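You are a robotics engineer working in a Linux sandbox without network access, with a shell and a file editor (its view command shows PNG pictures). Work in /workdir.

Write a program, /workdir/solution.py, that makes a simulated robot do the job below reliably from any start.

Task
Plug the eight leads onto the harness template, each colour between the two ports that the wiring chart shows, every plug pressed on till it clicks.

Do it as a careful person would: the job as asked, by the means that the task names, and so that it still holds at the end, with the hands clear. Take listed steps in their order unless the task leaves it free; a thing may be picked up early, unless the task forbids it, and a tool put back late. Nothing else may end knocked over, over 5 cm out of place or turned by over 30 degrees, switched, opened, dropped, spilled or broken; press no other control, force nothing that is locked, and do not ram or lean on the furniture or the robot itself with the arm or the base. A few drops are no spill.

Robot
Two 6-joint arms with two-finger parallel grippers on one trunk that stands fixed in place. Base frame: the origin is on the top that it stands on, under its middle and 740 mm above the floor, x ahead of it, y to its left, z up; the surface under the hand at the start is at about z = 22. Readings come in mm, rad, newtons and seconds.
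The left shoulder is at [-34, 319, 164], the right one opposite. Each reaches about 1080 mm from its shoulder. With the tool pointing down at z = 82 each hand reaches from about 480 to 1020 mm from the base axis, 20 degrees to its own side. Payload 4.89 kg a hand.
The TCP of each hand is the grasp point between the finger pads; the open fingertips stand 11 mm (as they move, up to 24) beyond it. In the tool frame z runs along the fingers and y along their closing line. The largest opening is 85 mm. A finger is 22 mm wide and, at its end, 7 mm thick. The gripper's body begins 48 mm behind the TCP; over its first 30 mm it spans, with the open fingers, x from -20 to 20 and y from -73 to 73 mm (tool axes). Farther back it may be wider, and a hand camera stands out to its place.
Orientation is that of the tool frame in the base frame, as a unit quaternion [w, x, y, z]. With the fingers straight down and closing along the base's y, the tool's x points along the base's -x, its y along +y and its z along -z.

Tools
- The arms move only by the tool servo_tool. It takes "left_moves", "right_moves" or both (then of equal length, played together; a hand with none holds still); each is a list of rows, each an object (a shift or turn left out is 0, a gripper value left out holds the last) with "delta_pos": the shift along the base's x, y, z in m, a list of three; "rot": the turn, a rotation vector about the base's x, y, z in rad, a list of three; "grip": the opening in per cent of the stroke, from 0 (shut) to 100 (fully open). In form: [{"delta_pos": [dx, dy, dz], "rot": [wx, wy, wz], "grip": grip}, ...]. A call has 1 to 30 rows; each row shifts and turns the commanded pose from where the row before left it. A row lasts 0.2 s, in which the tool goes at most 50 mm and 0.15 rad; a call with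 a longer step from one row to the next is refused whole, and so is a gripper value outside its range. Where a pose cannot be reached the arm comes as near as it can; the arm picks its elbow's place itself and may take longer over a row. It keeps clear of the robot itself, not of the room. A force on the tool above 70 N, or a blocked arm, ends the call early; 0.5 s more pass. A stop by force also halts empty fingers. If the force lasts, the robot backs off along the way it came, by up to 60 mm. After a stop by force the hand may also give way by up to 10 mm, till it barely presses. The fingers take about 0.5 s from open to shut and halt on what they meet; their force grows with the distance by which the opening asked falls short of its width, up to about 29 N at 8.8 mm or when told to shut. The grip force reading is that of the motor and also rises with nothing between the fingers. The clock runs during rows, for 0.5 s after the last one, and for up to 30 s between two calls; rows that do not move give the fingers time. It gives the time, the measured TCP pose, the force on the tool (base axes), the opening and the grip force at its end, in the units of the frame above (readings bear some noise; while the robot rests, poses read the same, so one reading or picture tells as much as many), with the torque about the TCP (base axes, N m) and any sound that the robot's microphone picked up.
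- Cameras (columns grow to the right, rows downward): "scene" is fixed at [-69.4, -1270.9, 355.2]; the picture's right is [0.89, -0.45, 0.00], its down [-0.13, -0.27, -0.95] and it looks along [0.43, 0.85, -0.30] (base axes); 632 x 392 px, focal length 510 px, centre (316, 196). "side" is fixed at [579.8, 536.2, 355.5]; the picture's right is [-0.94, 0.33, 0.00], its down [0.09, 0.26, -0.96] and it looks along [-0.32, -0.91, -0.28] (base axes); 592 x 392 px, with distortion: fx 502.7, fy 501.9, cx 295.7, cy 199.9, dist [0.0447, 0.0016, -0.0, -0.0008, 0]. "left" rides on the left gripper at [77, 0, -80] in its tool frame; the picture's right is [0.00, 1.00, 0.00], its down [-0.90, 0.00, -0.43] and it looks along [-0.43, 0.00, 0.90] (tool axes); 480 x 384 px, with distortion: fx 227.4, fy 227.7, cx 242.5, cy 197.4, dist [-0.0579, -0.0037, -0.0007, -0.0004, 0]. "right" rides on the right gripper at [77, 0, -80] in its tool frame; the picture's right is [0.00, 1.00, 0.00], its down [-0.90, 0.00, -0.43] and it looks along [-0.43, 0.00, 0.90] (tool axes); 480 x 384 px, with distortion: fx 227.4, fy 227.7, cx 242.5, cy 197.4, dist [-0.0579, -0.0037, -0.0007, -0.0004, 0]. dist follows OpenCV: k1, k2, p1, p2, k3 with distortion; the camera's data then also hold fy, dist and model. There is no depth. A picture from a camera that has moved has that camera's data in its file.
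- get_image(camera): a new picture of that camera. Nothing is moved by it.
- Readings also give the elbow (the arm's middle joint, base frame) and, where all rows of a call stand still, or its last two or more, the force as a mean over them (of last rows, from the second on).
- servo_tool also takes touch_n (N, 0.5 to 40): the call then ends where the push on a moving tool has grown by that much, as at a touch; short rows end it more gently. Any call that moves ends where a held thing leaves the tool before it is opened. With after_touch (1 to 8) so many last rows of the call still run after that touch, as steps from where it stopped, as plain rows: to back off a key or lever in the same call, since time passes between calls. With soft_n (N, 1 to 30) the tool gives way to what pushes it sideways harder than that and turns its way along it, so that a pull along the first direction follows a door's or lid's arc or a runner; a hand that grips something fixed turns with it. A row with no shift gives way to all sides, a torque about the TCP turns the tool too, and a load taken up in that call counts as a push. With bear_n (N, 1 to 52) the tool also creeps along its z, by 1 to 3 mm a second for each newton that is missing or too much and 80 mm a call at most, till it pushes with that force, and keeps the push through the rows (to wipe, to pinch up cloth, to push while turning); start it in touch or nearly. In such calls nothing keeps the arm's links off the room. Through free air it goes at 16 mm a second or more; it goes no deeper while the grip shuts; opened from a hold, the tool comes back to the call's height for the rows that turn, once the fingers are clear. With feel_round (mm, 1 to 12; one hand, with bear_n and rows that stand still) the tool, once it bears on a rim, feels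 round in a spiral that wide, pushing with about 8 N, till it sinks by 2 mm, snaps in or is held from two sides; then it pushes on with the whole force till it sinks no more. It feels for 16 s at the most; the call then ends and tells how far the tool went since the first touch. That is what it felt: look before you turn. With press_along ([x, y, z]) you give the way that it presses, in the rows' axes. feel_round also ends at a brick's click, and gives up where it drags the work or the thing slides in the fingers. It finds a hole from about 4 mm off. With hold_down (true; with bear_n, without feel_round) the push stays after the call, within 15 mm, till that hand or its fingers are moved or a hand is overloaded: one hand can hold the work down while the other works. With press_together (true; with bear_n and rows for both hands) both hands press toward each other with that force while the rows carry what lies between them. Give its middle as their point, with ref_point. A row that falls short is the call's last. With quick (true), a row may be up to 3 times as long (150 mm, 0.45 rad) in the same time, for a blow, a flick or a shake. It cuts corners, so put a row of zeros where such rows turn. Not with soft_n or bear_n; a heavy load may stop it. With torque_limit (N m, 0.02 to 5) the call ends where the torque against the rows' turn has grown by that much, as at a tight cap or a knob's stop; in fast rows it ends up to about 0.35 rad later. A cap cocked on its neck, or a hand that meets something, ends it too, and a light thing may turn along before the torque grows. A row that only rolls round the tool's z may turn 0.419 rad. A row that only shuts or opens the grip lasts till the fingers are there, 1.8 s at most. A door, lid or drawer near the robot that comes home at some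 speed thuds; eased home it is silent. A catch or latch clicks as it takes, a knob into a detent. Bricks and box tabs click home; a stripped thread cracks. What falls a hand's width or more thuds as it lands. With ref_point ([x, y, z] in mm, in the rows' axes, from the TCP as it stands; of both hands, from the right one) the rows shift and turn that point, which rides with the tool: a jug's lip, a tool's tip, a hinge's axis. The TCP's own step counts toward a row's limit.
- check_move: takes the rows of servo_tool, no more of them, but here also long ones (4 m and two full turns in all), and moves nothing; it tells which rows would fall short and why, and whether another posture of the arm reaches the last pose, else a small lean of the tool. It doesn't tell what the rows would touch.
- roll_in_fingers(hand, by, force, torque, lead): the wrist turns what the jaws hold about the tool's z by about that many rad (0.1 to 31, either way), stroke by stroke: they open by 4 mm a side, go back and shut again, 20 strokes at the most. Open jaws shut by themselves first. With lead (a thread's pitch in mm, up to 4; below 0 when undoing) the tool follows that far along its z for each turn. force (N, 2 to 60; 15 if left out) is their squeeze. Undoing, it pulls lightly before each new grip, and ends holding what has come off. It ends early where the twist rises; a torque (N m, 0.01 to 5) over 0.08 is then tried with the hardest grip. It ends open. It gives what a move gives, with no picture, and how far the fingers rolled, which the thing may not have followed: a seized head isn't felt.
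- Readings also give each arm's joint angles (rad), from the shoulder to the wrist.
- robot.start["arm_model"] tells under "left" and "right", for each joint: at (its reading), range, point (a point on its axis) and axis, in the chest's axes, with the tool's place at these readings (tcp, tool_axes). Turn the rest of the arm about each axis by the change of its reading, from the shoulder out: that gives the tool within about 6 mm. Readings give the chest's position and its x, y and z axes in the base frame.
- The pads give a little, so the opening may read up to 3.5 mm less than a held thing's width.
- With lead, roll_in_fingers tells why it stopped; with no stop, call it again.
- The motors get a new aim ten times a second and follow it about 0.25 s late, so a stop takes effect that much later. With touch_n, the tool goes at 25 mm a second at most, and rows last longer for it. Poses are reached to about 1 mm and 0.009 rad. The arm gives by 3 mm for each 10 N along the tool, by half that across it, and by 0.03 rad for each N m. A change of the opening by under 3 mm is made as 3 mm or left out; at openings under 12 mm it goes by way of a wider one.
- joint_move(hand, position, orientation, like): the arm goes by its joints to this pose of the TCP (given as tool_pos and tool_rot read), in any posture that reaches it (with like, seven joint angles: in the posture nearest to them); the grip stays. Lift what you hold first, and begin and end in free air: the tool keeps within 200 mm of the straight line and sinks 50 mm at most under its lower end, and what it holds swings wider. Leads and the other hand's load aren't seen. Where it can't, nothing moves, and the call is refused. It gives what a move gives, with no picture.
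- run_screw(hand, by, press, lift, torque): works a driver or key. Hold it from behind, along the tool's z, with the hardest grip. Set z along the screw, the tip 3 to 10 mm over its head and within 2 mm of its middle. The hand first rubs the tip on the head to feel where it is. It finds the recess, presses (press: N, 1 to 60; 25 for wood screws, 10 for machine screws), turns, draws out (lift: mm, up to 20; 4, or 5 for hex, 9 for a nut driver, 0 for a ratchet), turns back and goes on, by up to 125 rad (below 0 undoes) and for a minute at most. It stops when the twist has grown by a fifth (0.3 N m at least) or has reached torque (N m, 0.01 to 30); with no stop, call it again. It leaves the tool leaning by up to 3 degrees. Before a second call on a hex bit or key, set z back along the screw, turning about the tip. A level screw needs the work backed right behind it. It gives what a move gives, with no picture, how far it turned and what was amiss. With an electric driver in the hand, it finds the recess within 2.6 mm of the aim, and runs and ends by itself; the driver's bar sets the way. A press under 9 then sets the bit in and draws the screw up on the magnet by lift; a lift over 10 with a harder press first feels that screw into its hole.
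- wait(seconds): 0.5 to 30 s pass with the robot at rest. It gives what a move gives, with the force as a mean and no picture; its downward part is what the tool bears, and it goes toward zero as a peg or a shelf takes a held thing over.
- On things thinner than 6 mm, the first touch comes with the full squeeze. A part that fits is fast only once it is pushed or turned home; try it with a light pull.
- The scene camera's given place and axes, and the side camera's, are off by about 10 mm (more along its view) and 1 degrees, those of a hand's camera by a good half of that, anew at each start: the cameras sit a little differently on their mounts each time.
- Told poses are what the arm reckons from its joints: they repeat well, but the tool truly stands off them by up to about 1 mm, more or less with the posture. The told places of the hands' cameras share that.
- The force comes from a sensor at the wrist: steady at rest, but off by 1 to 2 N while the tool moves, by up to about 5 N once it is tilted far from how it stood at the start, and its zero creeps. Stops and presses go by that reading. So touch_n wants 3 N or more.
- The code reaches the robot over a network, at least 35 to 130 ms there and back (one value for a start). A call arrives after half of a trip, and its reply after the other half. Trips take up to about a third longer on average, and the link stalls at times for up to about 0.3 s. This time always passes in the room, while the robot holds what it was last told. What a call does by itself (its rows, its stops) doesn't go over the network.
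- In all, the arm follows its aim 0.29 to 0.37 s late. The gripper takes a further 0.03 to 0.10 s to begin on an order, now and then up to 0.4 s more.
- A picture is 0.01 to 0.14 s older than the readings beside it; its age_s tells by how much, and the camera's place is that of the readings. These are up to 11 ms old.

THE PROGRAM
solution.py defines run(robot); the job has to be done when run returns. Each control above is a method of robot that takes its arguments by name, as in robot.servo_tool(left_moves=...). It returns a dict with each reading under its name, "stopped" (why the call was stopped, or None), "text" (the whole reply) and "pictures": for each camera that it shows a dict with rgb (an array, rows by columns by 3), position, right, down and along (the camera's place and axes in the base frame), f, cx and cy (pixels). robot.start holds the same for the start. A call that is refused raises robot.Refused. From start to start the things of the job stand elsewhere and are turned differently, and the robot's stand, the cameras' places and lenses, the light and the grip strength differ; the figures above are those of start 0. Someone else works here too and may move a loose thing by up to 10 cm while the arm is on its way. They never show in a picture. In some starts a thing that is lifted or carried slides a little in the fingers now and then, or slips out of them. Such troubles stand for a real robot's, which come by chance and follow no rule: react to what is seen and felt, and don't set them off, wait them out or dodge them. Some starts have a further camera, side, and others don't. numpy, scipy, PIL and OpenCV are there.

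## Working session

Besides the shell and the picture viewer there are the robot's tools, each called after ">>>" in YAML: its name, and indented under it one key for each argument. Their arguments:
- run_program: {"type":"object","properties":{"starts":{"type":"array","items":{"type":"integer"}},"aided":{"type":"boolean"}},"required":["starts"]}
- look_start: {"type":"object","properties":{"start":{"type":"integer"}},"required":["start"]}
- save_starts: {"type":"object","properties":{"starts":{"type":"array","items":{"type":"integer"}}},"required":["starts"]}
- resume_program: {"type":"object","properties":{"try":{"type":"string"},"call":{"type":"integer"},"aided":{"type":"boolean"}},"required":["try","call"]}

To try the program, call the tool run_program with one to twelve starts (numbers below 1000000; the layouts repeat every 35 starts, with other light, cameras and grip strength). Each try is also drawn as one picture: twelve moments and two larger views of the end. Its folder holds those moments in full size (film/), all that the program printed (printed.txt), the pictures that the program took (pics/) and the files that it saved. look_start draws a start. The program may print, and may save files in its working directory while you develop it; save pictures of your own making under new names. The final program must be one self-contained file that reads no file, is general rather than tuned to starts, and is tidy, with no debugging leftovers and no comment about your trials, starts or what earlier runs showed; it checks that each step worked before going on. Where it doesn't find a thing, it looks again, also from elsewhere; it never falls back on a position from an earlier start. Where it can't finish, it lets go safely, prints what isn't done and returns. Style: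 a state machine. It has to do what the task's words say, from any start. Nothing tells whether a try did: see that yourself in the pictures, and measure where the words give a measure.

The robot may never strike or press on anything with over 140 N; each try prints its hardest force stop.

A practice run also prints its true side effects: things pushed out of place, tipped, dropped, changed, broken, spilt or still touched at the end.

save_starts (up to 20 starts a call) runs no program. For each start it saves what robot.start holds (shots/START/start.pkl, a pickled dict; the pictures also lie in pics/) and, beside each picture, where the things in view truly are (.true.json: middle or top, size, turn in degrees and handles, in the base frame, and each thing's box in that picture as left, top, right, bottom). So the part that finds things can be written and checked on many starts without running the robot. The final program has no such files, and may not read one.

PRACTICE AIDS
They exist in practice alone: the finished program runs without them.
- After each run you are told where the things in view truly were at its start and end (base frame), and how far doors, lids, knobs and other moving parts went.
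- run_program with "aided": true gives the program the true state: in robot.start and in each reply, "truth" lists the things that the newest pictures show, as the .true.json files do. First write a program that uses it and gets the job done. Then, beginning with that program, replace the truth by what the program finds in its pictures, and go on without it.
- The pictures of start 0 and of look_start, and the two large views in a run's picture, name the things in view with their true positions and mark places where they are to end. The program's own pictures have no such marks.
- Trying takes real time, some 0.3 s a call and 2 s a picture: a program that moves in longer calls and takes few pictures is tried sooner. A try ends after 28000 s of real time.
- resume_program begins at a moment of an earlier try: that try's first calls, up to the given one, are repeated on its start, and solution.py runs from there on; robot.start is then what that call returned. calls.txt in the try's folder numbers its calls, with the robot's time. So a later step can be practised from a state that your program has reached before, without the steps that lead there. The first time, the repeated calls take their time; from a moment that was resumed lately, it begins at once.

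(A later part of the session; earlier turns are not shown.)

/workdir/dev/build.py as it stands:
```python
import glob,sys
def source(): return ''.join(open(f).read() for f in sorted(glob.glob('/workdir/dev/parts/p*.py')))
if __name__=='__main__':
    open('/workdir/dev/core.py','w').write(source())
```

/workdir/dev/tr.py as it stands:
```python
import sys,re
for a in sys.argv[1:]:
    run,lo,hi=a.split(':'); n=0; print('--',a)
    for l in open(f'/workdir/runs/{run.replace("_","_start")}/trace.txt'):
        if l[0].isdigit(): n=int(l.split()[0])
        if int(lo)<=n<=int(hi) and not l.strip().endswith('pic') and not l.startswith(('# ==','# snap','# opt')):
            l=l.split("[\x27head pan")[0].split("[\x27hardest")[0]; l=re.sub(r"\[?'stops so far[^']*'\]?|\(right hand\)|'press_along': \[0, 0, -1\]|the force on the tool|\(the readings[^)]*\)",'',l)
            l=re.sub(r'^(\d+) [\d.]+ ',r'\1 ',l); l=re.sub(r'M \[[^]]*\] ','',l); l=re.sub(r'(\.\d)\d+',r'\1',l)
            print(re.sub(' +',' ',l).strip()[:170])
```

>>> run_program:
  starts: [181,182,184,216,217,219,251,252,254,286,287,289]
  aided: true

```text
start 181: the program ran to its end; ended at 288 s after 143 calls; force stops 0; side effects: sh blue lead a is still touched; picture: runs/035_start181/film.png
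truly, at the start (base frame, mm): white lead middle [208.0, -166.0, 6.0]; white plug middle [143.0, -220.0, 10.0], turned 70.0 degrees; white plug middle [293.0, -165.0, 10.0], turned 150.0 degrees; yellow lead middle [283.0, -786.0, 6.0]; yellow plug middle [169.0, -782.0, 10.0], turned 24.0 degrees; yellow plug middle [365.0, -790.0, 8.0], turned -31.0 degrees; blue lead middle [324.0, -554.0, 4.0]; blue plug middle [179.0, -570.0, 10.0], turned 30.0 degrees; blue plug middle [460.0, -607.0, 10.0], turned 136.0 degrees; green lead middle [227.0, -690.0, 5.0]; green plug middle [116.0, -743.0, 10.0], turned 51.0 degrees; green plug middle [346.0, -683.0, 10.0], turned 159.0 degrees; purple lead middle [404.0, 9.0, 7.0]; purple plug middle [317.0, 24.0, 10.0], turned 29.0 degrees; purple plug middle [450.0, -67.0, 10.0], turned 82.0 degrees; orange lead middle [277.0, -651.0, 5.0]
truly, at the end (base frame, mm): white lead middle [208.0, -166.0, 6.0]; white plug middle [143.0, -220.0, 10.0], turned 70.0 degrees; white plug middle [293.0, -165.0, 10.0], turned 150.0 degrees; yellow lead middle [283.0, -786.0, 6.0]; yellow plug middle [169.0, -782.0, 10.0], turned 24.0 degrees; yellow plug middle [365.0, -790.0, 8.0], turned -31.0 degrees; blue lead middle [210.0, -590.0, 257.0]; blue plug middle [213.0, -611.0, 387.0], turned 73.0 degrees; blue plug middle [209.0, -595.0, 105.0], turned 169.0 degrees; green lead middle [227.0, -690.0, 5.0]; green plug middle [116.0, -743.0, 10.0], turned 51.0 degrees; green plug middle [346.0, -683.0, 10.0], turned 159.0 degrees; purple lead middle [404.0, 9.0, 7.0]; purple plug middle [317.0, 24.0, 10.0], turned 29.0 degrees; purple plug middle [450.0, -67.0, 10.0], turned 82.0 degrees; orange lead middle [253.0, -541.0, 5.0]
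Not done: the red plug at battery, the red plug at preamp 9v, the orange plug at volume out, the orange plug at preamp in, the yellow plug at switch m, the yellow plug at middle, the green plug at volume in, the green plug at switch out, the blue plug at switch b, the blue plug at bridge, the purple plug at tone, the purple plug at volume t, the white plug at switch n, the white plug at neck, the black plug at jack, the black plug at preamp out.

start 182: the program ran to its end; ended at 284 s after 137 calls; force stops 0; side effects: sh blue lead a is still touched; picture: runs/035_start182/film.png
truly, at the start (base frame, mm): white lead middle [240.0, -91.0, 6.0]; white plug middle [156.0, -82.0, 10.0], turned 24.0 degrees; white plug middle [300.0, -151.0, 10.0], turned 104.0 degrees; yellow lead middle [316.0, -765.0, 5.0]; yellow plug middle [204.0, -780.0, 10.0], turned 29.0 degrees; yellow plug middle [423.0, -801.0, 10.0], turned 139.0 degrees; blue lead middle [296.0, -538.0, 4.0]; blue plug middle [152.0, -561.0, 10.0], turned 32.0 degrees; blue plug middle [435.0, -584.0, 10.0], turned 138.0 degrees; green lead middle [431.0, -703.0, 5.0]; green plug middle [310.0, -685.0, 10.0], turned 14.0 degrees; green plug middle [531.0, -773.0, 10.0], turned 122.0 degrees; purple lead middle [366.0, 54.0, 6.0]; purple plug middle [286.0, 16.0, 10.0], turned 64.0 degrees; purple plug middle [447.0, 19.0, 10.0], turned 116.0 degrees; orange lead middle [341.0, -643.0, 5.0]
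truly, at the end (base frame, mm): white lead middle [240.0, -91.0, 6.0]; white plug middle [156.0, -82.0, 10.0], turned 24.0 degrees; white plug middle [300.0, -151.0, 10.0], turned 104.0 degrees; yellow lead middle [316.0, -765.0, 5.0]; yellow plug middle [204.0, -780.0, 10.0], turned 29.0 degrees; yellow plug middle [423.0, -801.0, 10.0], turned 139.0 degrees; blue lead middle [158.0, -628.0, 264.0]; blue plug middle [164.0, -640.0, 387.0], turned 33.0 degrees; blue plug middle [158.0, -634.0, 116.0], turned 84.0 degrees; green lead middle [431.0, -703.0, 5.0]; green plug middle [310.0, -685.0, 10.0], turned 14.0 degrees; green plug middle [531.0, -773.0, 10.0], turned 122.0 degrees; purple lead middle [366.0, 54.0, 6.0]; purple plug middle [286.0, 16.0, 10.0], turned 64.0 degrees; purple plug middle [447.0, 19.0, 10.0], turned 116.0 degrees; orange lead middle [251.0, -528.0, 5.0]
Not done: the red plug at battery, the red plug at preamp 9v, the orange plug at volume out, the orange plug at preamp in, the yellow plug at switch m, the yellow plug at middle, the green plug at volume in, the green plug at switch out, the blue plug at switch b, the blue plug at bridge, the purple plug at tone, the purple plug at volume t, the white plug at switch n, the white plug at neck, the black plug at jack, the black plug at preamp out.

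start 184: the program ran to its end; ended at 436 s after 248 calls; force stops 0; side effects: sh blue lead a is still touched; picture: runs/035_start184/film.png
truly, at the start (base frame, mm): white lead middle [223.0, -91.0, 6.0]; white plug middle [151.0, -136.0, 10.0], turned 63.0 degrees; white plug middle [307.0, -100.0, 10.0], turned 143.0 degrees; yellow lead middle [270.0, -699.0, 5.0]; yellow plug middle [161.0, -668.0, 10.0], turned 6.0 degrees; yellow plug middle [353.0, -775.0, 10.0], turned 116.0 degrees; blue lead middle [323.0, -541.0, 4.0]; blue plug middle [178.0, -557.0, 10.0], turned 30.0 degrees; blue plug middle [459.0, -594.0, 10.0], turned 135.0 degrees; green lead middle [294.0, -694.0, 6.0]; green plug middle [180.0, -737.0, 10.0], turned 43.0 degrees; green plug middle [416.0, -707.0, 10.0], turned 151.0 degrees; purple lead middle [432.0, -35.0, 6.0]; purple plug middle [340.0, -2.0, 10.0], turned 30.0 degrees; purple plug middle [501.0, -88.0, 7.0], turned 71.0 degrees; orange lead middle [459.0, -680.0, 5.0]
truly, at the end (base frame, mm): white lead middle [223.0, -91.0, 6.0]; white plug middle [151.0, -136.0, 10.0], turned 63.0 degrees; white plug middle [307.0, -100.0, 10.0], turned 143.0 degrees; yellow lead middle [270.0, -699.0, 5.0]; yellow plug middle [161.0, -668.0, 10.0], turned 6.0 degrees; yellow plug middle [353.0, -775.0, 10.0], turned 116.0 degrees; blue lead middle [113.0, -589.0, 261.0]; blue plug middle [134.0, -597.0, 387.0], turned -178.0 degrees; blue plug middle [112.0, -593.0, 108.0], turned -150.0 degrees; green lead middle [242.0, -728.0, 4.0]; green plug middle [139.0, -791.0, 11.0], turned 61.0 degrees; green plug middle [365.0, -715.0, 10.0], turned 174.0 degrees; purple lead middle [432.0, -35.0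, 6.0]; purple plug middle [340.0, -2.0, 10.0], turned 30.0 degrees; purple plug middle [501.0, -88.0, 7.0], turned 71.0 degrees; orange lead middle [459.0, -680.0, 5.0]
Not done: the red plug at battery, the red plug at preamp 9v, the orange plug at volume out, the orange plug at preamp in, the yellow plug at switch m, the yellow plug at middle, the green plug at volume in, the green plug at switch out, the blue plug at switch b, the blue plug at bridge, the purple plug at tone, the purple plug at volume t, the white plug at switch n, the white plug at neck, the black plug at jack, the black plug at preamp out.

start 216: the program ran to its end; ended at 251 s after 125 calls; force stops 0; side effects: sh blue lead a is still touched; picture: runs/035_start216/film.png
truly, at the start (base frame, mm): white lead middle [208.0, -166.0, 6.0]; white plug middle [143.0, -220.0, 10.0], turned 70.0 degrees; white plug middle [293.0, -165.0, 10.0], turned 150.0 degrees; yellow lead middle [283.0, -786.0, 6.0]; yellow plug middle [169.0, -782.0, 10.0], turned 24.0 degrees; yellow plug middle [365.0, -790.0, 8.0], turned -31.0 degrees; blue lead middle [324.0, -554.0, 4.0]; blue plug middle [179.0, -570.0, 10.0], turned 30.0 degrees; blue plug middle [460.0, -607.0, 10.0], turned 136.0 degrees; green lead middle [227.0, -690.0, 5.0]; green plug middle [116.0, -743.0, 10.0], turned 51.0 degrees; green plug middle [346.0, -683.0, 10.0], turned 159.0 degrees; purple lead middle [404.0, 9.0, 7.0]; purple plug middle [317.0, 24.0, 10.0], turned 29.0 degrees; purple plug middle [450.0, -67.0, 10.0], turned 82.0 degrees; orange lead middle [277.0, -651.0, 5.0]
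truly, at the end (base frame, mm): white lead middle [208.0, -166.0, 6.0]; white plug middle [143.0, -220.0, 10.0], turned 71.0 degrees; white plug middle [293.0, -165.0, 10.0], turned 150.0 degrees; yellow lead middle [283.0, -786.0, 6.0]; yellow plug middle [169.0, -782.0, 10.0], turned 24.0 degrees; yellow plug middle [365.0, -790.0, 8.0], turned -31.0 degrees; blue lead middle [147.0, -626.0, 261.0]; blue plug middle [132.0, -628.0, 388.0], turned 58.0 degrees; blue plug middle [152.0, -629.0, 108.0], turned 83.0 degrees; green lead middle [230.0, -688.0, 5.0]; green plug middle [161.0, -758.0, 10.0], turned 126.0 degrees; green plug middle [346.0, -683.0, 10.0], turned 159.0 degrees; purple lead middle [404.0, 9.0, 7.0]; purple plug middle [317.0, 24.0, 10.0], turned 29.0 degrees; purple plug middle [450.0, -67.0, 10.0], turned 82.0 degrees; orange lead middle [277.0, -653.0, 5.0]
Not done: the red plug at battery, the red plug at preamp 9v, the orange plug at volume out, the orange plug at preamp in, the yellow plug at switch m, the yellow plug at middle, the green plug at volume in, the green plug at switch out, the blue plug at switch b, the blue plug at bridge, the purple plug at tone, the purple plug at volume t, the white plug at switch n, the white plug at neck, the black plug at jack, the black plug at preamp out.

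start 217: the program ran to its end; ended at 305 s after 159 calls; force stops 0; side effects: sh blue lead a is still touched; picture: runs/035_start217/film.png
truly, at the start (base frame, mm): white lead middle [240.0, -91.0, 6.0]; white plug middle [156.0, -82.0, 10.0], turned 24.0 degrees; white plug middle [300.0, -151.0, 10.0], turned 104.0 degrees; yellow lead middle [316.0, -765.0, 5.0]; yellow plug middle [204.0, -780.0, 10.0], turned 29.0 degrees; yellow plug middle [423.0, -801.0, 10.0], turned 139.0 degrees; blue lead middle [296.0, -538.0, 4.0]; blue plug middle [152.0, -561.0, 10.0], turned 32.0 degrees; blue plug middle [435.0, -584.0, 10.0], turned 138.0 degrees; green lead middle [431.0, -703.0, 5.0]; green plug middle [310.0, -685.0, 10.0], turned 14.0 degrees; green plug middle [531.0, -773.0, 10.0], turned 122.0 degrees; purple lead middle [366.0, 54.0, 6.0]; purple plug middle [286.0, 16.0, 10.0], turned 64.0 degrees; purple plug middle [447.0, 19.0, 10.0], turned 116.0 degrees; orange lead middle [341.0, -643.0, 5.0]
truly, at the end (base frame, mm): white lead middle [240.0, -91.0, 6.0]; white plug middle [156.0, -82.0, 10.0], turned 24.0 degrees; white plug middle [300.0, -151.0, 10.0], turned 104.0 degrees; yellow lead middle [316.0, -765.0, 5.0]; yellow plug middle [204.0, -780.0, 10.0], turned 29.0 degrees; yellow plug middle [423.0, -801.0, 10.0], turned 139.0 degrees; blue lead middle [210.0, -561.0, 257.0]; blue plug middle [208.0, -584.0, 387.0], turned 63.0 degrees; blue plug middle [208.0, -568.0, 106.0], turned -178.0 degrees; green lead middle [431.0, -703.0, 5.0]; green plug middle [310.0, -685.0, 10.0], turned 14.0 degrees; green plug middle [531.0, -773.0, 10.0], turned 122.0 degrees; purple lead middle [366.0, 54.0, 6.0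]; purple plug middle [286.0, 16.0, 10.0], turned 64.0 degrees; purple plug middle [447.0, 19.0, 10.0], turned 116.0 degrees; orange lead middle [251.0, -541.0, 5.0]
Not done: the red plug at battery, the red plug at preamp 9v, the orange plug at preamp in, the orange plug at volume out, the yellow plug at switch m, the yellow plug at middle, the green plug at volume in, the green plug at switch out, the blue plug at switch b, the blue plug at bridge, the purple plug at tone, the purple plug at volume t, the white plug at switch n, the white plug at neck, the black plug at jack, the black plug at preamp out.

start 219: the program ran to its end; ended at 263 s after 135 calls; force stops 0; side effects: sh blue lead a is still touched; picture: runs/035_start219/film.png
truly, at the start (base frame, mm): white lead middle [223.0, -91.0, 6.0]; white plug middle [151.0, -136.0, 10.0], turned 63.0 degrees; white plug middle [307.0, -100.0, 10.0], turned 143.0 degrees; yellow lead middle [270.0, -699.0, 5.0]; yellow plug middle [161.0, -668.0, 10.0], turned 6.0 degrees; yellow plug middle [353.0, -775.0, 10.0], turned 116.0 degrees; blue lead middle [323.0, -541.0, 4.0]; blue plug middle [178.0, -557.0, 10.0], turned 30.0 degrees; blue plug middle [459.0, -594.0, 10.0], turned 135.0 degrees; green lead middle [294.0, -694.0, 6.0]; green plug middle [180.0, -737.0, 10.0], turned 43.0 degrees; green plug middle [416.0, -707.0, 10.0], turned 151.0 degrees; purple lead middle [432.0, -35.0, 6.0]; purple plug middle [340.0, -2.0, 10.0], turned 30.0 degrees; purple plug middle [501.0, -88.0, 7.0], turned 71.0 degrees; orange lead middle [459.0, -680.0, 5.0]
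truly, at the end (base frame, mm): white lead middle [223.0, -91.0, 6.0]; white plug middle [151.0, -136.0, 10.0], turned 63.0 degrees; white plug middle [307.0, -100.0, 10.0], turned 143.0 degrees; yellow lead middle [270.0, -699.0, 5.0]; yellow plug middle [161.0, -668.0, 10.0], turned 5.0 degrees; yellow plug middle [353.0, -775.0, 10.0], turned 116.0 degrees; blue lead middle [174.0, -602.0, 256.0]; blue plug middle [162.0, -600.0, 386.0], turned 49.0 degrees; blue plug middle [178.0, -610.0, 103.0], turned 69.0 degrees; green lead middle [295.0, -697.0, 6.0]; green plug middle [180.0, -737.0, 10.0], turned 43.0 degrees; green plug middle [418.0, -713.0, 10.0], turned 153.0 degrees; purple lead middle [432.0, -35.0, 6.0]; purple plug middle [340.0, -2.0, 10.0], turned 30.0 degrees; purple plug middle [501.0, -88.0, 7.0], turned 71.0 degrees; orange lead middle [459.0, -680.0, 5.0]
Not done: the red plug at battery, the red plug at preamp 9v, the orange plug at volume out, the orange plug at preamp in, the yellow plug at switch m, the yellow plug at middle, the green plug at volume in, the green plug at switch out, the blue plug at switch b, the blue plug at bridge, the purple plug at tone, the purple plug at volume t, the white plug at switch n, the white plug at neck, the black plug at jack, the black plug at preamp out.

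start 251: the program ran to its end; ended at 480 s after 280 calls; force stops 0; side effects: none; picture: runs/035_start251/film.png
truly, at the start (base frame, mm): white lead middle [208.0, -166.0, 6.0]; white plug middle [143.0, -220.0, 10.0], turned 70.0 degrees; white plug middle [293.0, -165.0, 10.0], turned 150.0 degrees; yellow lead middle [283.0, -786.0, 6.0]; yellow plug middle [169.0, -782.0, 10.0], turned 24.0 degrees; yellow plug middle [365.0, -790.0, 8.0], turned -31.0 degrees; blue lead middle [324.0, -555.0, 4.0]; blue plug middle [179.0, -570.0, 10.0], turned 30.0 degrees; blue plug middle [460.0, -607.0, 10.0], turned 136.0 degrees; green lead middle [226.0, -690.0, 5.0]; green plug middle [116.0, -743.0, 10.0], turned 51.0 degrees; green plug middle [346.0, -683.0, 10.0], turned 159.0 degrees; purple lead middle [404.0, 9.0, 7.0]; purple plug middle [317.0, 24.0, 10.0], turned 29.0 degrees; purple plug middle [450.0, -68.0, 10.0], turned 82.0 degrees; orange lead middle [277.0, -651.0, 5.0]
truly, at the end (base frame, mm): white lead middle [208.0, -166.0, 6.0]; white plug middle [143.0, -220.0, 10.0], turned 70.0 degrees; white plug middle [293.0, -165.0, 10.0], turned 150.0 degrees; yellow lead middle [283.0, -786.0, 6.0]; yellow plug middle [169.0, -782.0, 10.0], turned 24.0 degrees; yellow plug middle [365.0, -790.0, 8.0], turned -31.0 degrees; blue lead middle [221.0, -689.0, 4.0]; blue plug middle [319.0, -726.0, 8.0], turned -174.0 degrees; blue plug middle [195.0, -597.0, 8.0], turned -144.0 degrees; green lead middle [224.0, -690.0, 5.0]; green plug middle [117.0, -746.0, 10.0], turned 51.0 degrees; green plug middle [342.0, -683.0, 10.0], turned 162.0 degrees; purple lead middle [404.0, 9.0, 7.0]; purple plug middle [317.0,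 24.0, 10.0], turned 29.0 degrees; purple plug middle [450.0, -68.0, 10.0], turned 82.0 degrees; orange lead middle [251.0, -534.0, 5.0]
Not done: the red plug at battery, the red plug at preamp 9v, the orange plug at volume out, the orange plug at preamp in, the yellow plug at switch m, the yellow plug at middle, the green plug at volume in, the green plug at switch out, the blue plug at switch b, the blue plug at bridge, the purple plug at tone, the purple plug at volume t, the white plug at switch n, the white plug at neck, the black plug at jack, the black plug at preamp out.

start 252: the program ran to its end; ended at 291 s after 144 calls; force stops 0; side effects: sh blue lead a is still touched; picture: runs/035_start252/film.png
truly, at the start (base frame, mm): white lead middle [240.0, -91.0, 6.0]; white plug middle [156.0, -82.0, 10.0], turned 24.0 degrees; white plug middle [300.0, -151.0, 10.0], turned 104.0 degrees; yellow lead middle [316.0, -765.0, 5.0]; yellow plug middle [204.0, -780.0, 10.0], turned 29.0 degrees; yellow plug middle [423.0, -801.0, 10.0], turned 139.0 degrees; blue lead middle [296.0, -538.0, 4.0]; blue plug middle [152.0, -561.0, 10.0], turned 32.0 degrees; blue plug middle [435.0, -584.0, 10.0], turned 138.0 degrees; green lead middle [431.0, -703.0, 5.0]; green plug middle [310.0, -685.0, 10.0], turned 14.0 degrees; green plug middle [531.0, -773.0, 10.0], turned 122.0 degrees; purple lead middle [366.0, 54.0, 6.0]; purple plug middle [286.0, 16.0, 10.0], turned 64.0 degrees; purple plug middle [447.0, 19.0, 10.0], turned 116.0 degrees; orange lead middle [341.0, -643.0, 5.0]
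truly, at the end (base frame, mm): white lead middle [240.0, -91.0, 6.0]; white plug middle [156.0, -82.0, 10.0], turned 24.0 degrees; white plug middle [300.0, -151.0, 10.0], turned 104.0 degrees; yellow lead middle [316.0, -765.0, 5.0]; yellow plug middle [204.0, -780.0, 10.0], turned 29.0 degrees; yellow plug middle [423.0, -801.0, 10.0], turned 139.0 degrees; blue lead middle [149.0, -594.0, 262.0]; blue plug middle [132.0, -589.0, 387.0], turned 34.0 degrees; blue plug middle [154.0, -604.0, 109.0], turned 58.0 degrees; green lead middle [432.0, -703.0, 5.0]; green plug middle [310.0, -685.0, 10.0], turned 13.0 degrees; green plug middle [531.0, -773.0, 10.0], turned 122.0 degrees; purple lead middle [366.0, 54.0, 6.0]; purple plug middle [286.0, 16.0, 10.0], turned 64.0 degrees; purple plug middle [447.0, 19.0, 10.0], turned 116.0 degrees; orange lead middle [332.0, -630.0, 5.0]
Not done: the red plug at battery, the red plug at preamp 9v, the orange plug at volume out, the orange plug at preamp in, the yellow plug at switch m, the yellow plug at middle, the green plug at volume in, the green plug at switch out, the blue plug at switch b, the blue plug at bridge, the purple plug at tone, the purple plug at volume t, the white plug at switch n, the white plug at neck, the black plug at jack, the black plug at preamp out.

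start 254: the program ran to its end; ended at 289 s after 145 calls; force stops 0; side effects: sh blue lead a is still touched; picture: runs/035_start254/film.png
truly, at the start (base frame, mm): white lead middle [223.0, -91.0, 6.0]; white plug middle [151.0, -136.0, 10.0], turned 63.0 degrees; white plug middle [307.0, -100.0, 10.0], turned 143.0 degrees; yellow lead middle [270.0, -699.0, 5.0]; yellow plug middle [161.0, -668.0, 10.0], turned 6.0 degrees; yellow plug middle [353.0, -775.0, 10.0], turned 116.0 degrees; blue lead middle [323.0, -541.0, 4.0]; blue plug middle [178.0, -557.0, 10.0], turned 30.0 degrees; blue plug middle [459.0, -594.0, 10.0], turned 135.0 degrees; green lead middle [294.0, -694.0, 6.0]; green plug middle [180.0, -737.0, 10.0], turned 43.0 degrees; green plug middle [416.0, -707.0, 10.0], turned 151.0 degrees; purple lead middle [432.0, -35.0, 6.0]; purple plug middle [340.0, -2.0, 10.0], turned 30.0 degrees; purple plug middle [501.0, -88.0, 7.0], turned 71.0 degrees; orange lead middle [459.0, -680.0, 5.0]
truly, at the end (base frame, mm): white lead middle [223.0, -91.0, 6.0]; white plug middle [151.0, -136.0, 10.0], turned 63.0 degrees; white plug middle [307.0, -100.0, 10.0], turned 143.0 degrees; yellow lead middle [270.0, -700.0, 5.0]; yellow plug middle [161.0, -669.0, 10.0], turned -1.0 degrees; yellow plug middle [353.0, -775.0, 10.0], turned 115.0 degrees; blue lead middle [180.0, -609.0, 258.0]; blue plug middle [166.0, -597.0, 387.0], turned 19.0 degrees; blue plug middle [185.0, -618.0, 106.0], turned 78.0 degrees; green lead middle [296.0, -697.0, 6.0]; green plug middle [180.0, -737.0, 10.0], turned 43.0 degrees; green plug middle [418.0, -712.0, 10.0], turned 153.0 degrees; purple lead middle [432.0, -35.0, 6.0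]; purple plug middle [340.0, -2.0, 10.0], turned 30.0 degrees; purple plug middle [501.0, -88.0, 7.0], turned 71.0 degrees; orange lead middle [459.0, -680.0, 5.0]
Not done: the red plug at battery, the red plug at preamp 9v, the orange plug at volume out, the orange plug at preamp in, the yellow plug at switch m, the yellow plug at middle, the green plug at volume in, the green plug at switch out, the blue plug at switch b, the blue plug at bridge, the purple plug at tone, the purple plug at volume t, the white plug at switch n, the white plug at neck, the black plug at jack, the black plug at preamp out.

start 286: the program ran to its end; ended at 285 s after 209 calls; force stops 0; side effects: sh yellow lead a on the floor; sh yellow lead b on the floor; picture: runs/035_start286/film.png
truly, at the start (base frame, mm): white lead middle [208.0, -166.0, 6.0]; white plug middle [143.0, -220.0, 10.0], turned 70.0 degrees; white plug middle [293.0, -165.0, 10.0], turned 150.0 degrees; yellow lead middle [283.0, -786.0, 6.0]; yellow plug middle [169.0, -782.0, 10.0], turned 24.0 degrees; yellow plug middle [365.0, -790.0, 8.0], turned -31.0 degrees; blue lead middle [324.0, -555.0, 4.0]; blue plug middle [179.0, -570.0, 10.0], turned 30.0 degrees; blue plug middle [460.0, -607.0, 10.0], turned 136.0 degrees; green lead middle [226.0, -690.0, 5.0]; green plug middle [116.0, -743.0, 10.0], turned 51.0 degrees; green plug middle [346.0, -683.0, 10.0], turned 159.0 degrees; purple lead middle [404.0, 9.0, 7.0]; purple plug middle [317.0, 24.0, 10.0], turned 29.0 degrees; purple plug middle [450.0, -68.0, 10.0], turned 82.0 degrees; orange lead middle [277.0, -651.0, 5.0]
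truly, at the end (base frame, mm): white lead middle [208.0, -166.0, 6.0]; white plug middle [143.0, -220.0, 10.0], turned 70.0 degrees; white plug middle [293.0, -165.0, 10.0], turned 150.0 degrees; yellow lead middle [673.0, -895.0, -726.0]; yellow plug middle [667.0, -858.0, -733.0], turned -156.0 degrees; yellow plug middle [730.0, -878.0, -730.0], turned 8.0 degrees; blue lead middle [302.0, -619.0, 12.0]; blue plug middle [405.0, -667.0, 9.0], turned -152.0 degrees; blue plug middle [283.0, -546.0, 8.0], turned 110.0 degrees; green lead middle [226.0, -689.0, 5.0]; green plug middle [116.0, -743.0, 10.0], turned 51.0 degrees; green plug middle [346.0, -682.0, 10.0], turned 156.0 degrees; purple lead middle [404.0, 9.0, 7.0]; purple plug middle [317.0, 24.0, 10.0], turned 29.0 degrees; purple plug middle [450.0, -68.0, 10.0], turned 82.0 degrees; orange lead middle [275.0, -646.0, 5.0]
Not done: the red plug at battery, the red plug at preamp 9v, the orange plug at volume out, the orange plug at preamp in, the yellow plug at switch m, the yellow plug at middle, the green plug at volume in, the green plug at switch out, the blue plug at switch b, the blue plug at bridge, the purple plug at tone, the purple plug at volume t, the white plug at switch n, the white plug at neck, the black plug at jack, the black plug at preamp out.

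start 287: the program ran to its end; ended at 321 s after 277 calls; force stops 0; side effects: none; picture: runs/035_start287/film.png
truly, at the start (base frame, mm): white lead middle [240.0, -91.0, 6.0]; white plug middle [156.0, -82.0, 10.0], turned 24.0 degrees; white plug middle [300.0, -151.0, 10.0], turned 104.0 degrees; yellow lead middle [316.0, -765.0, 5.0]; yellow plug middle [204.0, -780.0, 10.0], turned 29.0 degrees; yellow plug middle [423.0, -801.0, 10.0], turned 139.0 degrees; blue lead middle [296.0, -538.0, 4.0]; blue plug middle [152.0, -561.0, 10.0], turned 32.0 degrees; blue plug middle [435.0, -584.0, 10.0], turned 138.0 degrees; green lead middle [431.0, -703.0, 5.0]; green plug middle [310.0, -685.0, 10.0], turned 14.0 degrees; green plug middle [531.0, -773.0, 10.0], turned 122.0 degrees; purple lead middle [366.0, 54.0, 6.0]; purple plug middle [286.0, 16.0, 10.0], turned 64.0 degrees; purple plug middle [447.0, 19.0, 10.0], turned 116.0 degrees; orange lead middle [341.0, -643.0, 5.0]
truly, at the end (base frame, mm): white lead middle [240.0, -91.0, 6.0]; white plug middle [156.0, -82.0, 10.0], turned 24.0 degrees; white plug middle [300.0, -151.0, 10.0], turned 104.0 degrees; yellow lead middle [316.0, -765.0, 5.0]; yellow plug middle [204.0, -780.0, 10.0], turned 29.0 degrees; yellow plug middle [423.0, -801.0, 10.0], turned 139.0 degrees; blue lead middle [221.0, -500.0, 4.0]; blue plug middle [231.0, -403.0, 7.0], turned -134.0 degrees; blue plug middle [297.0, -604.0, 10.0], turned 100.0 degrees; green lead middle [431.0, -703.0, 5.0]; green plug middle [310.0, -685.0, 10.0], turned 14.0 degrees; green plug middle [531.0, -773.0, 10.0], turned 122.0 degrees; purple lead middle [366.0, 54.0, 6.0]; purple plug middle [286.0,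 16.0, 10.0], turned 64.0 degrees; purple plug middle [447.0, 19.0, 10.0], turned 116.0 degrees; orange lead middle [341.0, -643.0, 5.0]
Not done: the red plug at battery, the red plug at preamp 9v, the orange plug at volume out, the orange plug at preamp in, the yellow plug at switch m, the yellow plug at middle, the green plug at volume in, the green plug at switch out, the blue plug at switch b, the blue plug at bridge, the purple plug at tone, the purple plug at volume t, the white plug at switch n, the white plug at neck, the black plug at jack, the black plug at preamp out.

start 289: the program ran to its end; ended at 298 s after 258 calls; force stops 0; side effects: none; picture: runs/035_start289/film.png
truly, at the start (base frame, mm): white lead middle [223.0, -91.0, 6.0]; white plug middle [151.0, -136.0, 10.0], turned 63.0 degrees; white plug middle [307.0, -100.0, 10.0], turned 143.0 degrees; yellow lead middle [270.0, -699.0, 5.0]; yellow plug middle [161.0, -668.0, 10.0], turned 6.0 degrees; yellow plug middle [353.0, -775.0, 10.0], turned 116.0 degrees; blue lead middle [323.0, -541.0, 4.0]; blue plug middle [178.0, -557.0, 10.0], turned 30.0 degrees; blue plug middle [459.0, -594.0, 10.0], turned 135.0 degrees; green lead middle [294.0, -694.0, 6.0]; green plug middle [180.0, -737.0, 10.0], turned 43.0 degrees; green plug middle [416.0, -707.0, 10.0], turned 151.0 degrees; purple lead middle [432.0, -35.0, 6.0]; purple plug middle [340.0, -2.0, 10.0], turned 30.0 degrees; purple plug middle [501.0, -88.0, 7.0], turned 71.0 degrees; orange lead middle [459.0, -680.0, 5.0]
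truly, at the end (base frame, mm): white lead middle [223.0, -91.0, 6.0]; white plug middle [151.0, -136.0, 10.0], turned 63.0 degrees; white plug middle [307.0, -100.0, 10.0], turned 143.0 degrees; yellow lead middle [270.0, -699.0, 5.0]; yellow plug middle [161.0, -668.0, 10.0], turned 6.0 degrees; yellow plug middle [353.0, -775.0, 10.0], turned 116.0 degrees; blue lead middle [220.0, -511.0, 4.0]; blue plug middle [143.0, -396.0, 7.0], turned -70.0 degrees; blue plug middle [323.0, -611.0, 8.0], turned 110.0 degrees; green lead middle [294.0, -694.0, 6.0]; green plug middle [180.0, -737.0, 10.0], turned 43.0 degrees; green plug middle [416.0, -707.0, 10.0], turned 151.0 degrees; purple lead middle [432.0, -35.0, 6.0]; purple plug middle [340.0, -2.0, 10.0], turned 30.0 degrees; purple plug middle [501.0, -88.0, 7.0], turned 71.0 degrees; orange lead middle [459.0, -680.0, 5.0]
Not done: the red plug at battery, the red plug at preamp 9v, the orange plug at volume out, the orange plug at preamp in, the yellow plug at switch m, the yellow plug at middle, the green plug at volume in, the green plug at switch out, the blue plug at switch b, the blue plug at bridge, the purple plug at tone, the purple plug at volume t, the white plug at switch n, the white plug at neck, the black plug at jack, the black plug at preamp out.
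```

```bash
cd /workdir/dev; python st1.py 035 | cut -c1-500; python tr.py 035_286:37:125 | cut -c1-150 | head -90
```

```text
== 035_start181 143
   blue@37 S [60a] L9 S [35a] y0.64 [20x] !PICK:empty@124 S [-0] LAY(8,drawn)
== 035_start182 137
== 035_start184 248
   blue@37 S [60a] S [60a] L16 S [35a] L30 L13 [0x] !PICK:down@146 L14 L31 [0x] L10 L30 [0x] L11 L35 [66a] L15 S [0] LAY
== 035_start216 125
== 035_start217 159
   blue@37 S [15x] S [60a] L6 S [35a] y0.63 [20x] !PICK:empty@140 S [-0] LAY(8,drawn)
== 035_start219 135
== 035_start251 280
   blue@37 S [60a] L10 S [35a] !THRE:one@87 y0.05 T128 [-40x] !PICK:down@108 y0.06 T118 [0x] y0.01 L0 [66a] y0.0 L-0 [59a] y0.02 L-2 [66a] y0.06 L0 [66a]
== 035_start252 144
== 035_start254 145
== 035_start286 209
   blue@37 S S [35a] !THRE:one@88 L-14 L-13 [-35x] !THRE:way@108 !SET_:way@109 L-12 L-14 [35x] !THRE:one@155 y0.14 L11 L11 - - !SEAR:at@206
== 035_start287 277
   blue@37 S S [45a] !THRE:one@85 - L-15 S S L-16 S L-14 - !SEAR:at@152 S L-17 S L-14 S L-15 - !SEAR:at@213 S L-16 S L-14 S L-15 - !SEAR:at@274
== 035_start289 258
   blue@37 S S [35a] !THRE:one@88 L-8 L-7 L-9 L-13 L-2 L-13 - !SEAR:at@145 L-7 L-11 L-8 L-12 L-2 L-8 - !SEAR:at@200 L-8 L-11 L-9 L-12 L-2 L-9 - !SEAR:at@255
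-- 035_286:37:125
38 13 [349.6, -675.8, 176.7] F [0.4, 0.3, 0.8] op 85.2 0.0
# hooked blue
40 2 [350.6, -675.2, 175.4] F [0.3, 0.4, 0.4] op 85.2 0.0
# whole 0.8
42 4 [382.0, -672.0, 81.9] F [-0.6, 0.2, 1.0] op 85.2 0.2
44 5 [538.9, -710.8, 81.5] F [0.5, 0.3, 0.4] op 85.2 0.1
46 5 [498.6, -639.1, 82.5] F [0.4, -0.7, -0.5] op 85.2 0.1
# exam blue [ 464.6 -608.1 11. ] [ 463.4 -608.5 12. ] t1 top-40 stub136/1 m0.9 [(154, 1), (337, 89), (394, 88)]
48 6 [289.4, -624.3, 80.2] F [0.5, 0.2, -0.5] op 85.2 0.0
50 9 [249.4, -518.1, 88.1] F [0.4, -0.2, 0.0] op 85.2 0.0
52 5 [191.8, -649.9, 57.5] F [0.6, 0.0, 0.5] op 85.2 0.0
# exam blue [ 177. -570.6 11. ] [ 178.1 -571.1 11.7] t0 top7 stub29/-0 m0.9 [(150, 0), (355, 90), (400, 91)]
# plan blue grasp [ 169.7 -572.4 11. 8.6 35.4] op 30.0 beta 35.0 stub 20.0 cost 2.2 aside [ 198.9 -731.3 11.2 51. 35. ] 3.2
54 8 [183.6, -570.3, 65.6] F [1.1, -0.4, -0.1] op 30.0 0.1
55 7 {'touch_n': 6} [183.7, -570.8, 30.1] F [0.9, 0.0, -0.2] op 30.0 0.1
56 1 [183.8, -570.8, 30.1] F [0.9, -0.3, -0.2] op 16.0 36.0
58 2 {'touch_n': 7} [189.2, -568.0, 70.7] F [1.2, -0.2, -0.7] op 16.0 36.1
59 8 [229.4, -487.8, 111.9] F [1.2, -0.7, -0.6] op 15.6 35.4
60 25 {'touch_n': 5} [229.9, -394.1, 111.9] F [1.4, -0.9, -0.7] op 15.6 36.1
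61 25 {'touch_n': 5} [217.8, -318.8, 105.6] F [1.4, -3.4, -2.2] op 15.6 35.6 stopped in row 23 : TOUCH
62 2 [217.7, -316.7, 105.4] F [1.5, -5.7, -3.0] op 15.6 35.7
64 2 [216.5, -315.0, 105.4] F [1.9, -7.7, -4.2] op 15.6 36.1
65 2 [215.7, -312.3, 105.2] F [1.4, -8.8, -4.8] op 15.6 35.6
66 2 [214.8, -310.2, 105.0] F [2.0, -10.1, -5.5] op 15.6 35.6
67 2 [214.5, -308.6, 105.2] F [2.1, -10.8, -5.3] op 15.6 35.8
68 2 [213.1, -306.2, 104.6] F [2.7, -11.9, -5.4] op 16.0 36.2
69 2 [212.7, -303.0, 104.8] F [1.8, -9.3, -4.5] op 16.0 35.4
70 2 [211.9, -300.3, 105.0] F [2.2, -6.0, -2.7] op 16.0 35.8
71 2 [211.5, -298.1, 105.8] F [2.2, -6.4, -2.7] op 15.6 36.5
73 2 [210.4, -295.9, 104.9] F [2.4, -7.6, -3.5] op 15.6 35.5
74 2 [209.5, -293.5, 105.2] F [2.5, -10.2, -3.8] op 15.6 36.5
75 2 [209.2, -291.8, 104.8] F [2.8, -10.8, -4.5] op 15.6 35.8
76 2 [208.1, -289.8, 105.1] F [3.3, -12.3, -5.1] op 16.0 36.2
77 2 [207.2, -287.3, 104.9] F [3.1, -12.1, -4.3] op 16.0 36.0
78 2 [206.0, -284.2, 105.4] F [3.2, -10.8, -4.1] op 15.6 35.8
79 2 [205.7, -282.6, 104.5] F [3.5, -12.2, -4.7] op 15.6 36.0
80 2 [205.4, -280.4, 105.0] F [3.6, -14.6, -5.8] op 15.6 35.6
82 2 [204.2, -278.7, 104.7] F [3.7, -15.8, -6.4] op 15.6 35.7
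83 2 [203.9, -276.7, 104.6] F [5.0, -17.9, -7.3] op 15.6 35.5
84 2 [203.0, -274.5, 104.5] F [5.4, -20.0, -7.9] op 16.0 35.8
85 2 [202.5, -272.6, 104.2] F [5.6, -21.0, -7.4] op 16.0 35.6
86 2 [201.5, -270.9, 103.9] F [6.2, -22.0, -8.1] op 16.0 35.3
87 2 [200.5, -268.6, 104.0] F [6.9, -23.9, -9.3] op 16.0 35.9
88 2 [199.5, -260.2, 106.3] F [1.2, -0.9, -0.3] op 0.0 29.0 stopped in row 2 : the held thing left the tool ['heard: thud']
# !! THREAD blue stopped in row 2 : the held thing left the tool; the commanded pose is now the measured one
90 1 [199.5, -260.4, 106.2] F [1.3, -0.8, -0.2] op 26.0 0.1
91 3 [199.6, -260.1, 119.8] F [1.2, -0.5, -0.5] op 26.0 0.0
92 7 [408.2, -356.1, 215.2] F [0.7, -0.5, -0.3] op 84.8 0.0
# whole 0.5
94 6 [354.2, -504.5, 81.7] F [0.6, -0.4, -0.1] op 84.8 0.0
96 3 [298.3, -559.1, 95.4] F [0.4, 0.3, 0.1] op 84.8 0.2
98 4 [402.0, -640.7, 64.7] F [0.3, 0.1, 0.2] op 84.8 0.1
# exam blue [ 322.6 -626.8 11. ] [ 323.3 -628.1 9.1] t92 top13 stub103/-14 m0.8 [(235, 92), (378, 92), (384, 91)]
100 7 [303.1, -396.8, 96.0] F [0.4, 0.1, 0.1] op 84.8 0.1
102 5 [239.3, -272.4, 82.2] F [0.4, -0.4, 0.0] op 84.8 0.0
# exam blue [ 192.8 -382.3 11. ] [ 192.4 -381.4 8.3] t91 top7 stub-83/-13 m0.8 [(141, 91), (179, 89), (180, 89)]
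# plan blue grasp [ 192.4 -381.4 8.3 -113.2 -35. ] op 36.0 beta -35.0 stub 29.7 cost 13.0 aside [ 204.3 -724.7 8.3 41.2 -35. ] 15.5
104 24 [198.1, -367.9, 63.0] F [1.3, -0.4, -1.0] op 36.0 0.0
105 7 {'touch_n': 6} [198.2, -368.3, 27.9] F [1.3, 0.0, -0.6] op 36.0 0.1
106 1 [198.7, -368.1, 29.0] F [1.1, 0.8, 2.0] op 21.2 35.9
108 2 {'touch_n': 7} [197.3, -374.4, 67.9] F [1.4, -0.2, -1.4] op 21.2 35.5
# !! THREAD blue no clear way
# setting [ 204.3 -724.7 8.3 41.2 -35. ] False lean 0.0 from (array([ 192.4, -381.4, 8.3]), array([ 183. , -434.5, 0. ]))
# !! SET_ASIDE blue no clear way
111 1 {'touch_n': 4} [197.0, -374.6, 36.2] F [0.9, 0.1, -1.0] op 21.2 36.1
112 1 [197.0, -374.5, 36.1] F [0.9, -0.3, -0.8] op 29.6 0.0
113 8 [197.0, -374.1, 119.7] F [1.1, -0.4, -1.6] op 29.6 0.0
114 22 [315.6, -471.8, 142.1] F [0.5, 0.4, 0.1] op 84.8 0.0
# whole 0.6
116 3 [341.4, -516.9, 88.5] F [0.3, 0.2, 0.0] op 84.8 0.1
118 4 [334.5, -588.1, 82.3] F [0.1, 0.8, 0.7] op 84.8 0.1
120 4 [442.3, -651.0, 95.8] F [0.4, 0.1, 0.1] op 84.8 0.1
# exam blue [ 324.2 -626.7 11. ] [ 323.1 -628.1 9.1] t94 top12 stub103/-12 m0.8 [(235, 94), (396, 93), (412, 92)]
122 7 [285.2, -429.6, 95.1] F [0.4, 0.3, 0.0] op 84.8 0.1
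124 5 [242.1, -280.7, 89.0] F [0.9, -0.5, 0.0] op 84.8 0.1
# exam blue [ 193.2 -391. 11. ] [ 192.8 -388.6 8.2] t91 top-4 stub-94/-14 m0.8 [(135, 91), (187, 90), (187, 90)]
# plan blue grasp [ 192.8 -388.6 8.3 -3.8 35. ] op 36.0 beta 35.0 stub -90.3 cost 12.8 aside [ 204.3 -724.7 8.3 -183.7 35. ] 16.1
```

View /workdir/runs/035_start286/film.png

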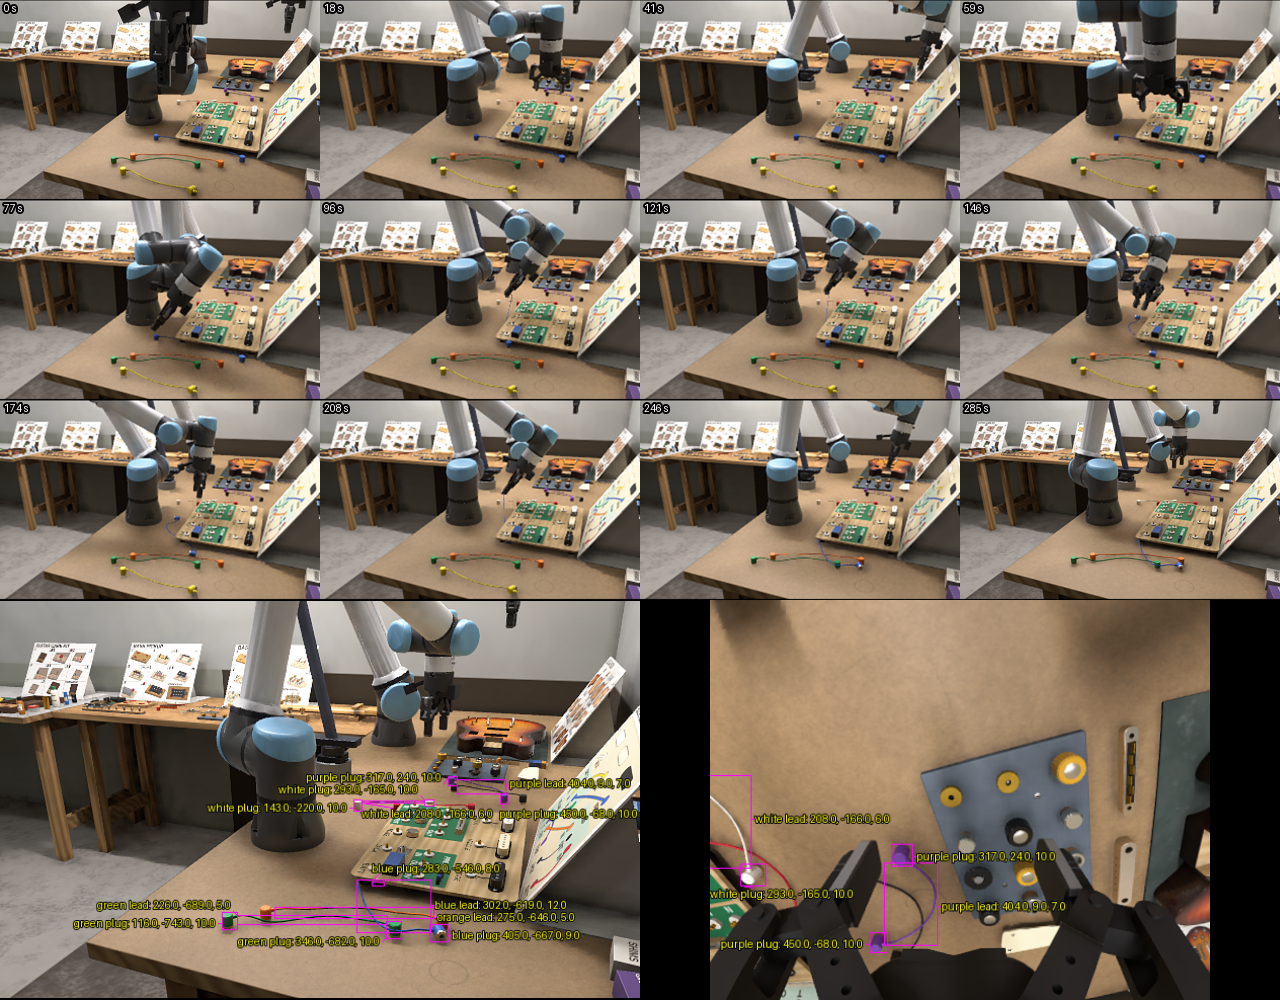

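```bash
cd /workdir; ls; ls dev dev/parts; wc -l dev/parts/*; cat dev/stub.py; cat dev/final.py
```

```text
dev
pics
runs
shots
solution.py
start0
dev:
H.npy
__pycache__
a.png
av.py
b.png
b108.png
b65.png
ba0.py
build.py
c1.py
c2.py
c3.py
cal010.pkl
cal_all.py
cam.py
ch1.py
ch2.py
cm.py
cm2.py
cm3.py
cm4.py
col.py
core.py
crops.py
crops2.py
dry.py
e1.py
e2.py
e3.py
e4.py
e5.py
e6.py
e7.py
e8.py
ed.py
ex.py
f1.py
f2.py
f3.py
f4.py
f5.py
final.py
final_solution.py
fs.py
harness.py
hv.py
k1.py
k10.py
k11.py
k12.py
k13.py
k14.py
k15.py
k2.py
k3.py
k4.py
k5.py
k6.py
k7.py
k8.py
k9.py
kin.py
lib.py
m0.png
m1.png
m16.png
m2.png
mont.py
mv.py
parts
parts_017
parts_018
parts_027
parts_034
pv.py
q0.pkl
q1.py
reg.py
s3.py
sn2.py
snaps.py
st1.py
st2.py
stereo.py
stub.py
t1.py
t10.py
t11.py
t12.py
t13.py
t14.py
t15.py
t16.py
t17.py
t18.py
t19.py
t2.py
t20.py
t21.py
t22.py
t23.py
t24.out
t24.py
t25.py
t3.py
t4.py
t5.py
t6.py
t7.py
t8.py
t9.py
tile.py
tr.py
viz.py
wk.py
x1.py
x10.py
x11.py
x12.py
x2.py
x3.py
x4.py
x5.py
x6.py
x7.py
x8.py
x9.py
xp.py
xv.py
zv.py

dev/parts:
p1_base.py
p2_colour.py
p3_board.py
p4_arm.py
p5_look.py
p6_plan.py
p7_job.py
   159 dev/parts/p1_base.py
   272 dev/parts/p2_colour.py
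   183 dev/parts/p3_board.py
   288 dev/parts/p4_arm.py
   292 dev/parts/p5_look.py
   495 dev/parts/p6_plan.py
   579 dev/parts/p7_job.py
  2268 total
import os; os.environ['OMP_NUM_THREADS']=os.environ['OPENBLAS_NUM_THREADS']='1'
import sys; sys.path.insert(0,'/workdir/dev')
import core, harness
run=harness.guarded(core.run)
import build
text=''.join(l for l in build.source().splitlines(True) if not l.rstrip().endswith('#D'))
open('/workdir/dev/final_solution.py','w').write(text)
```

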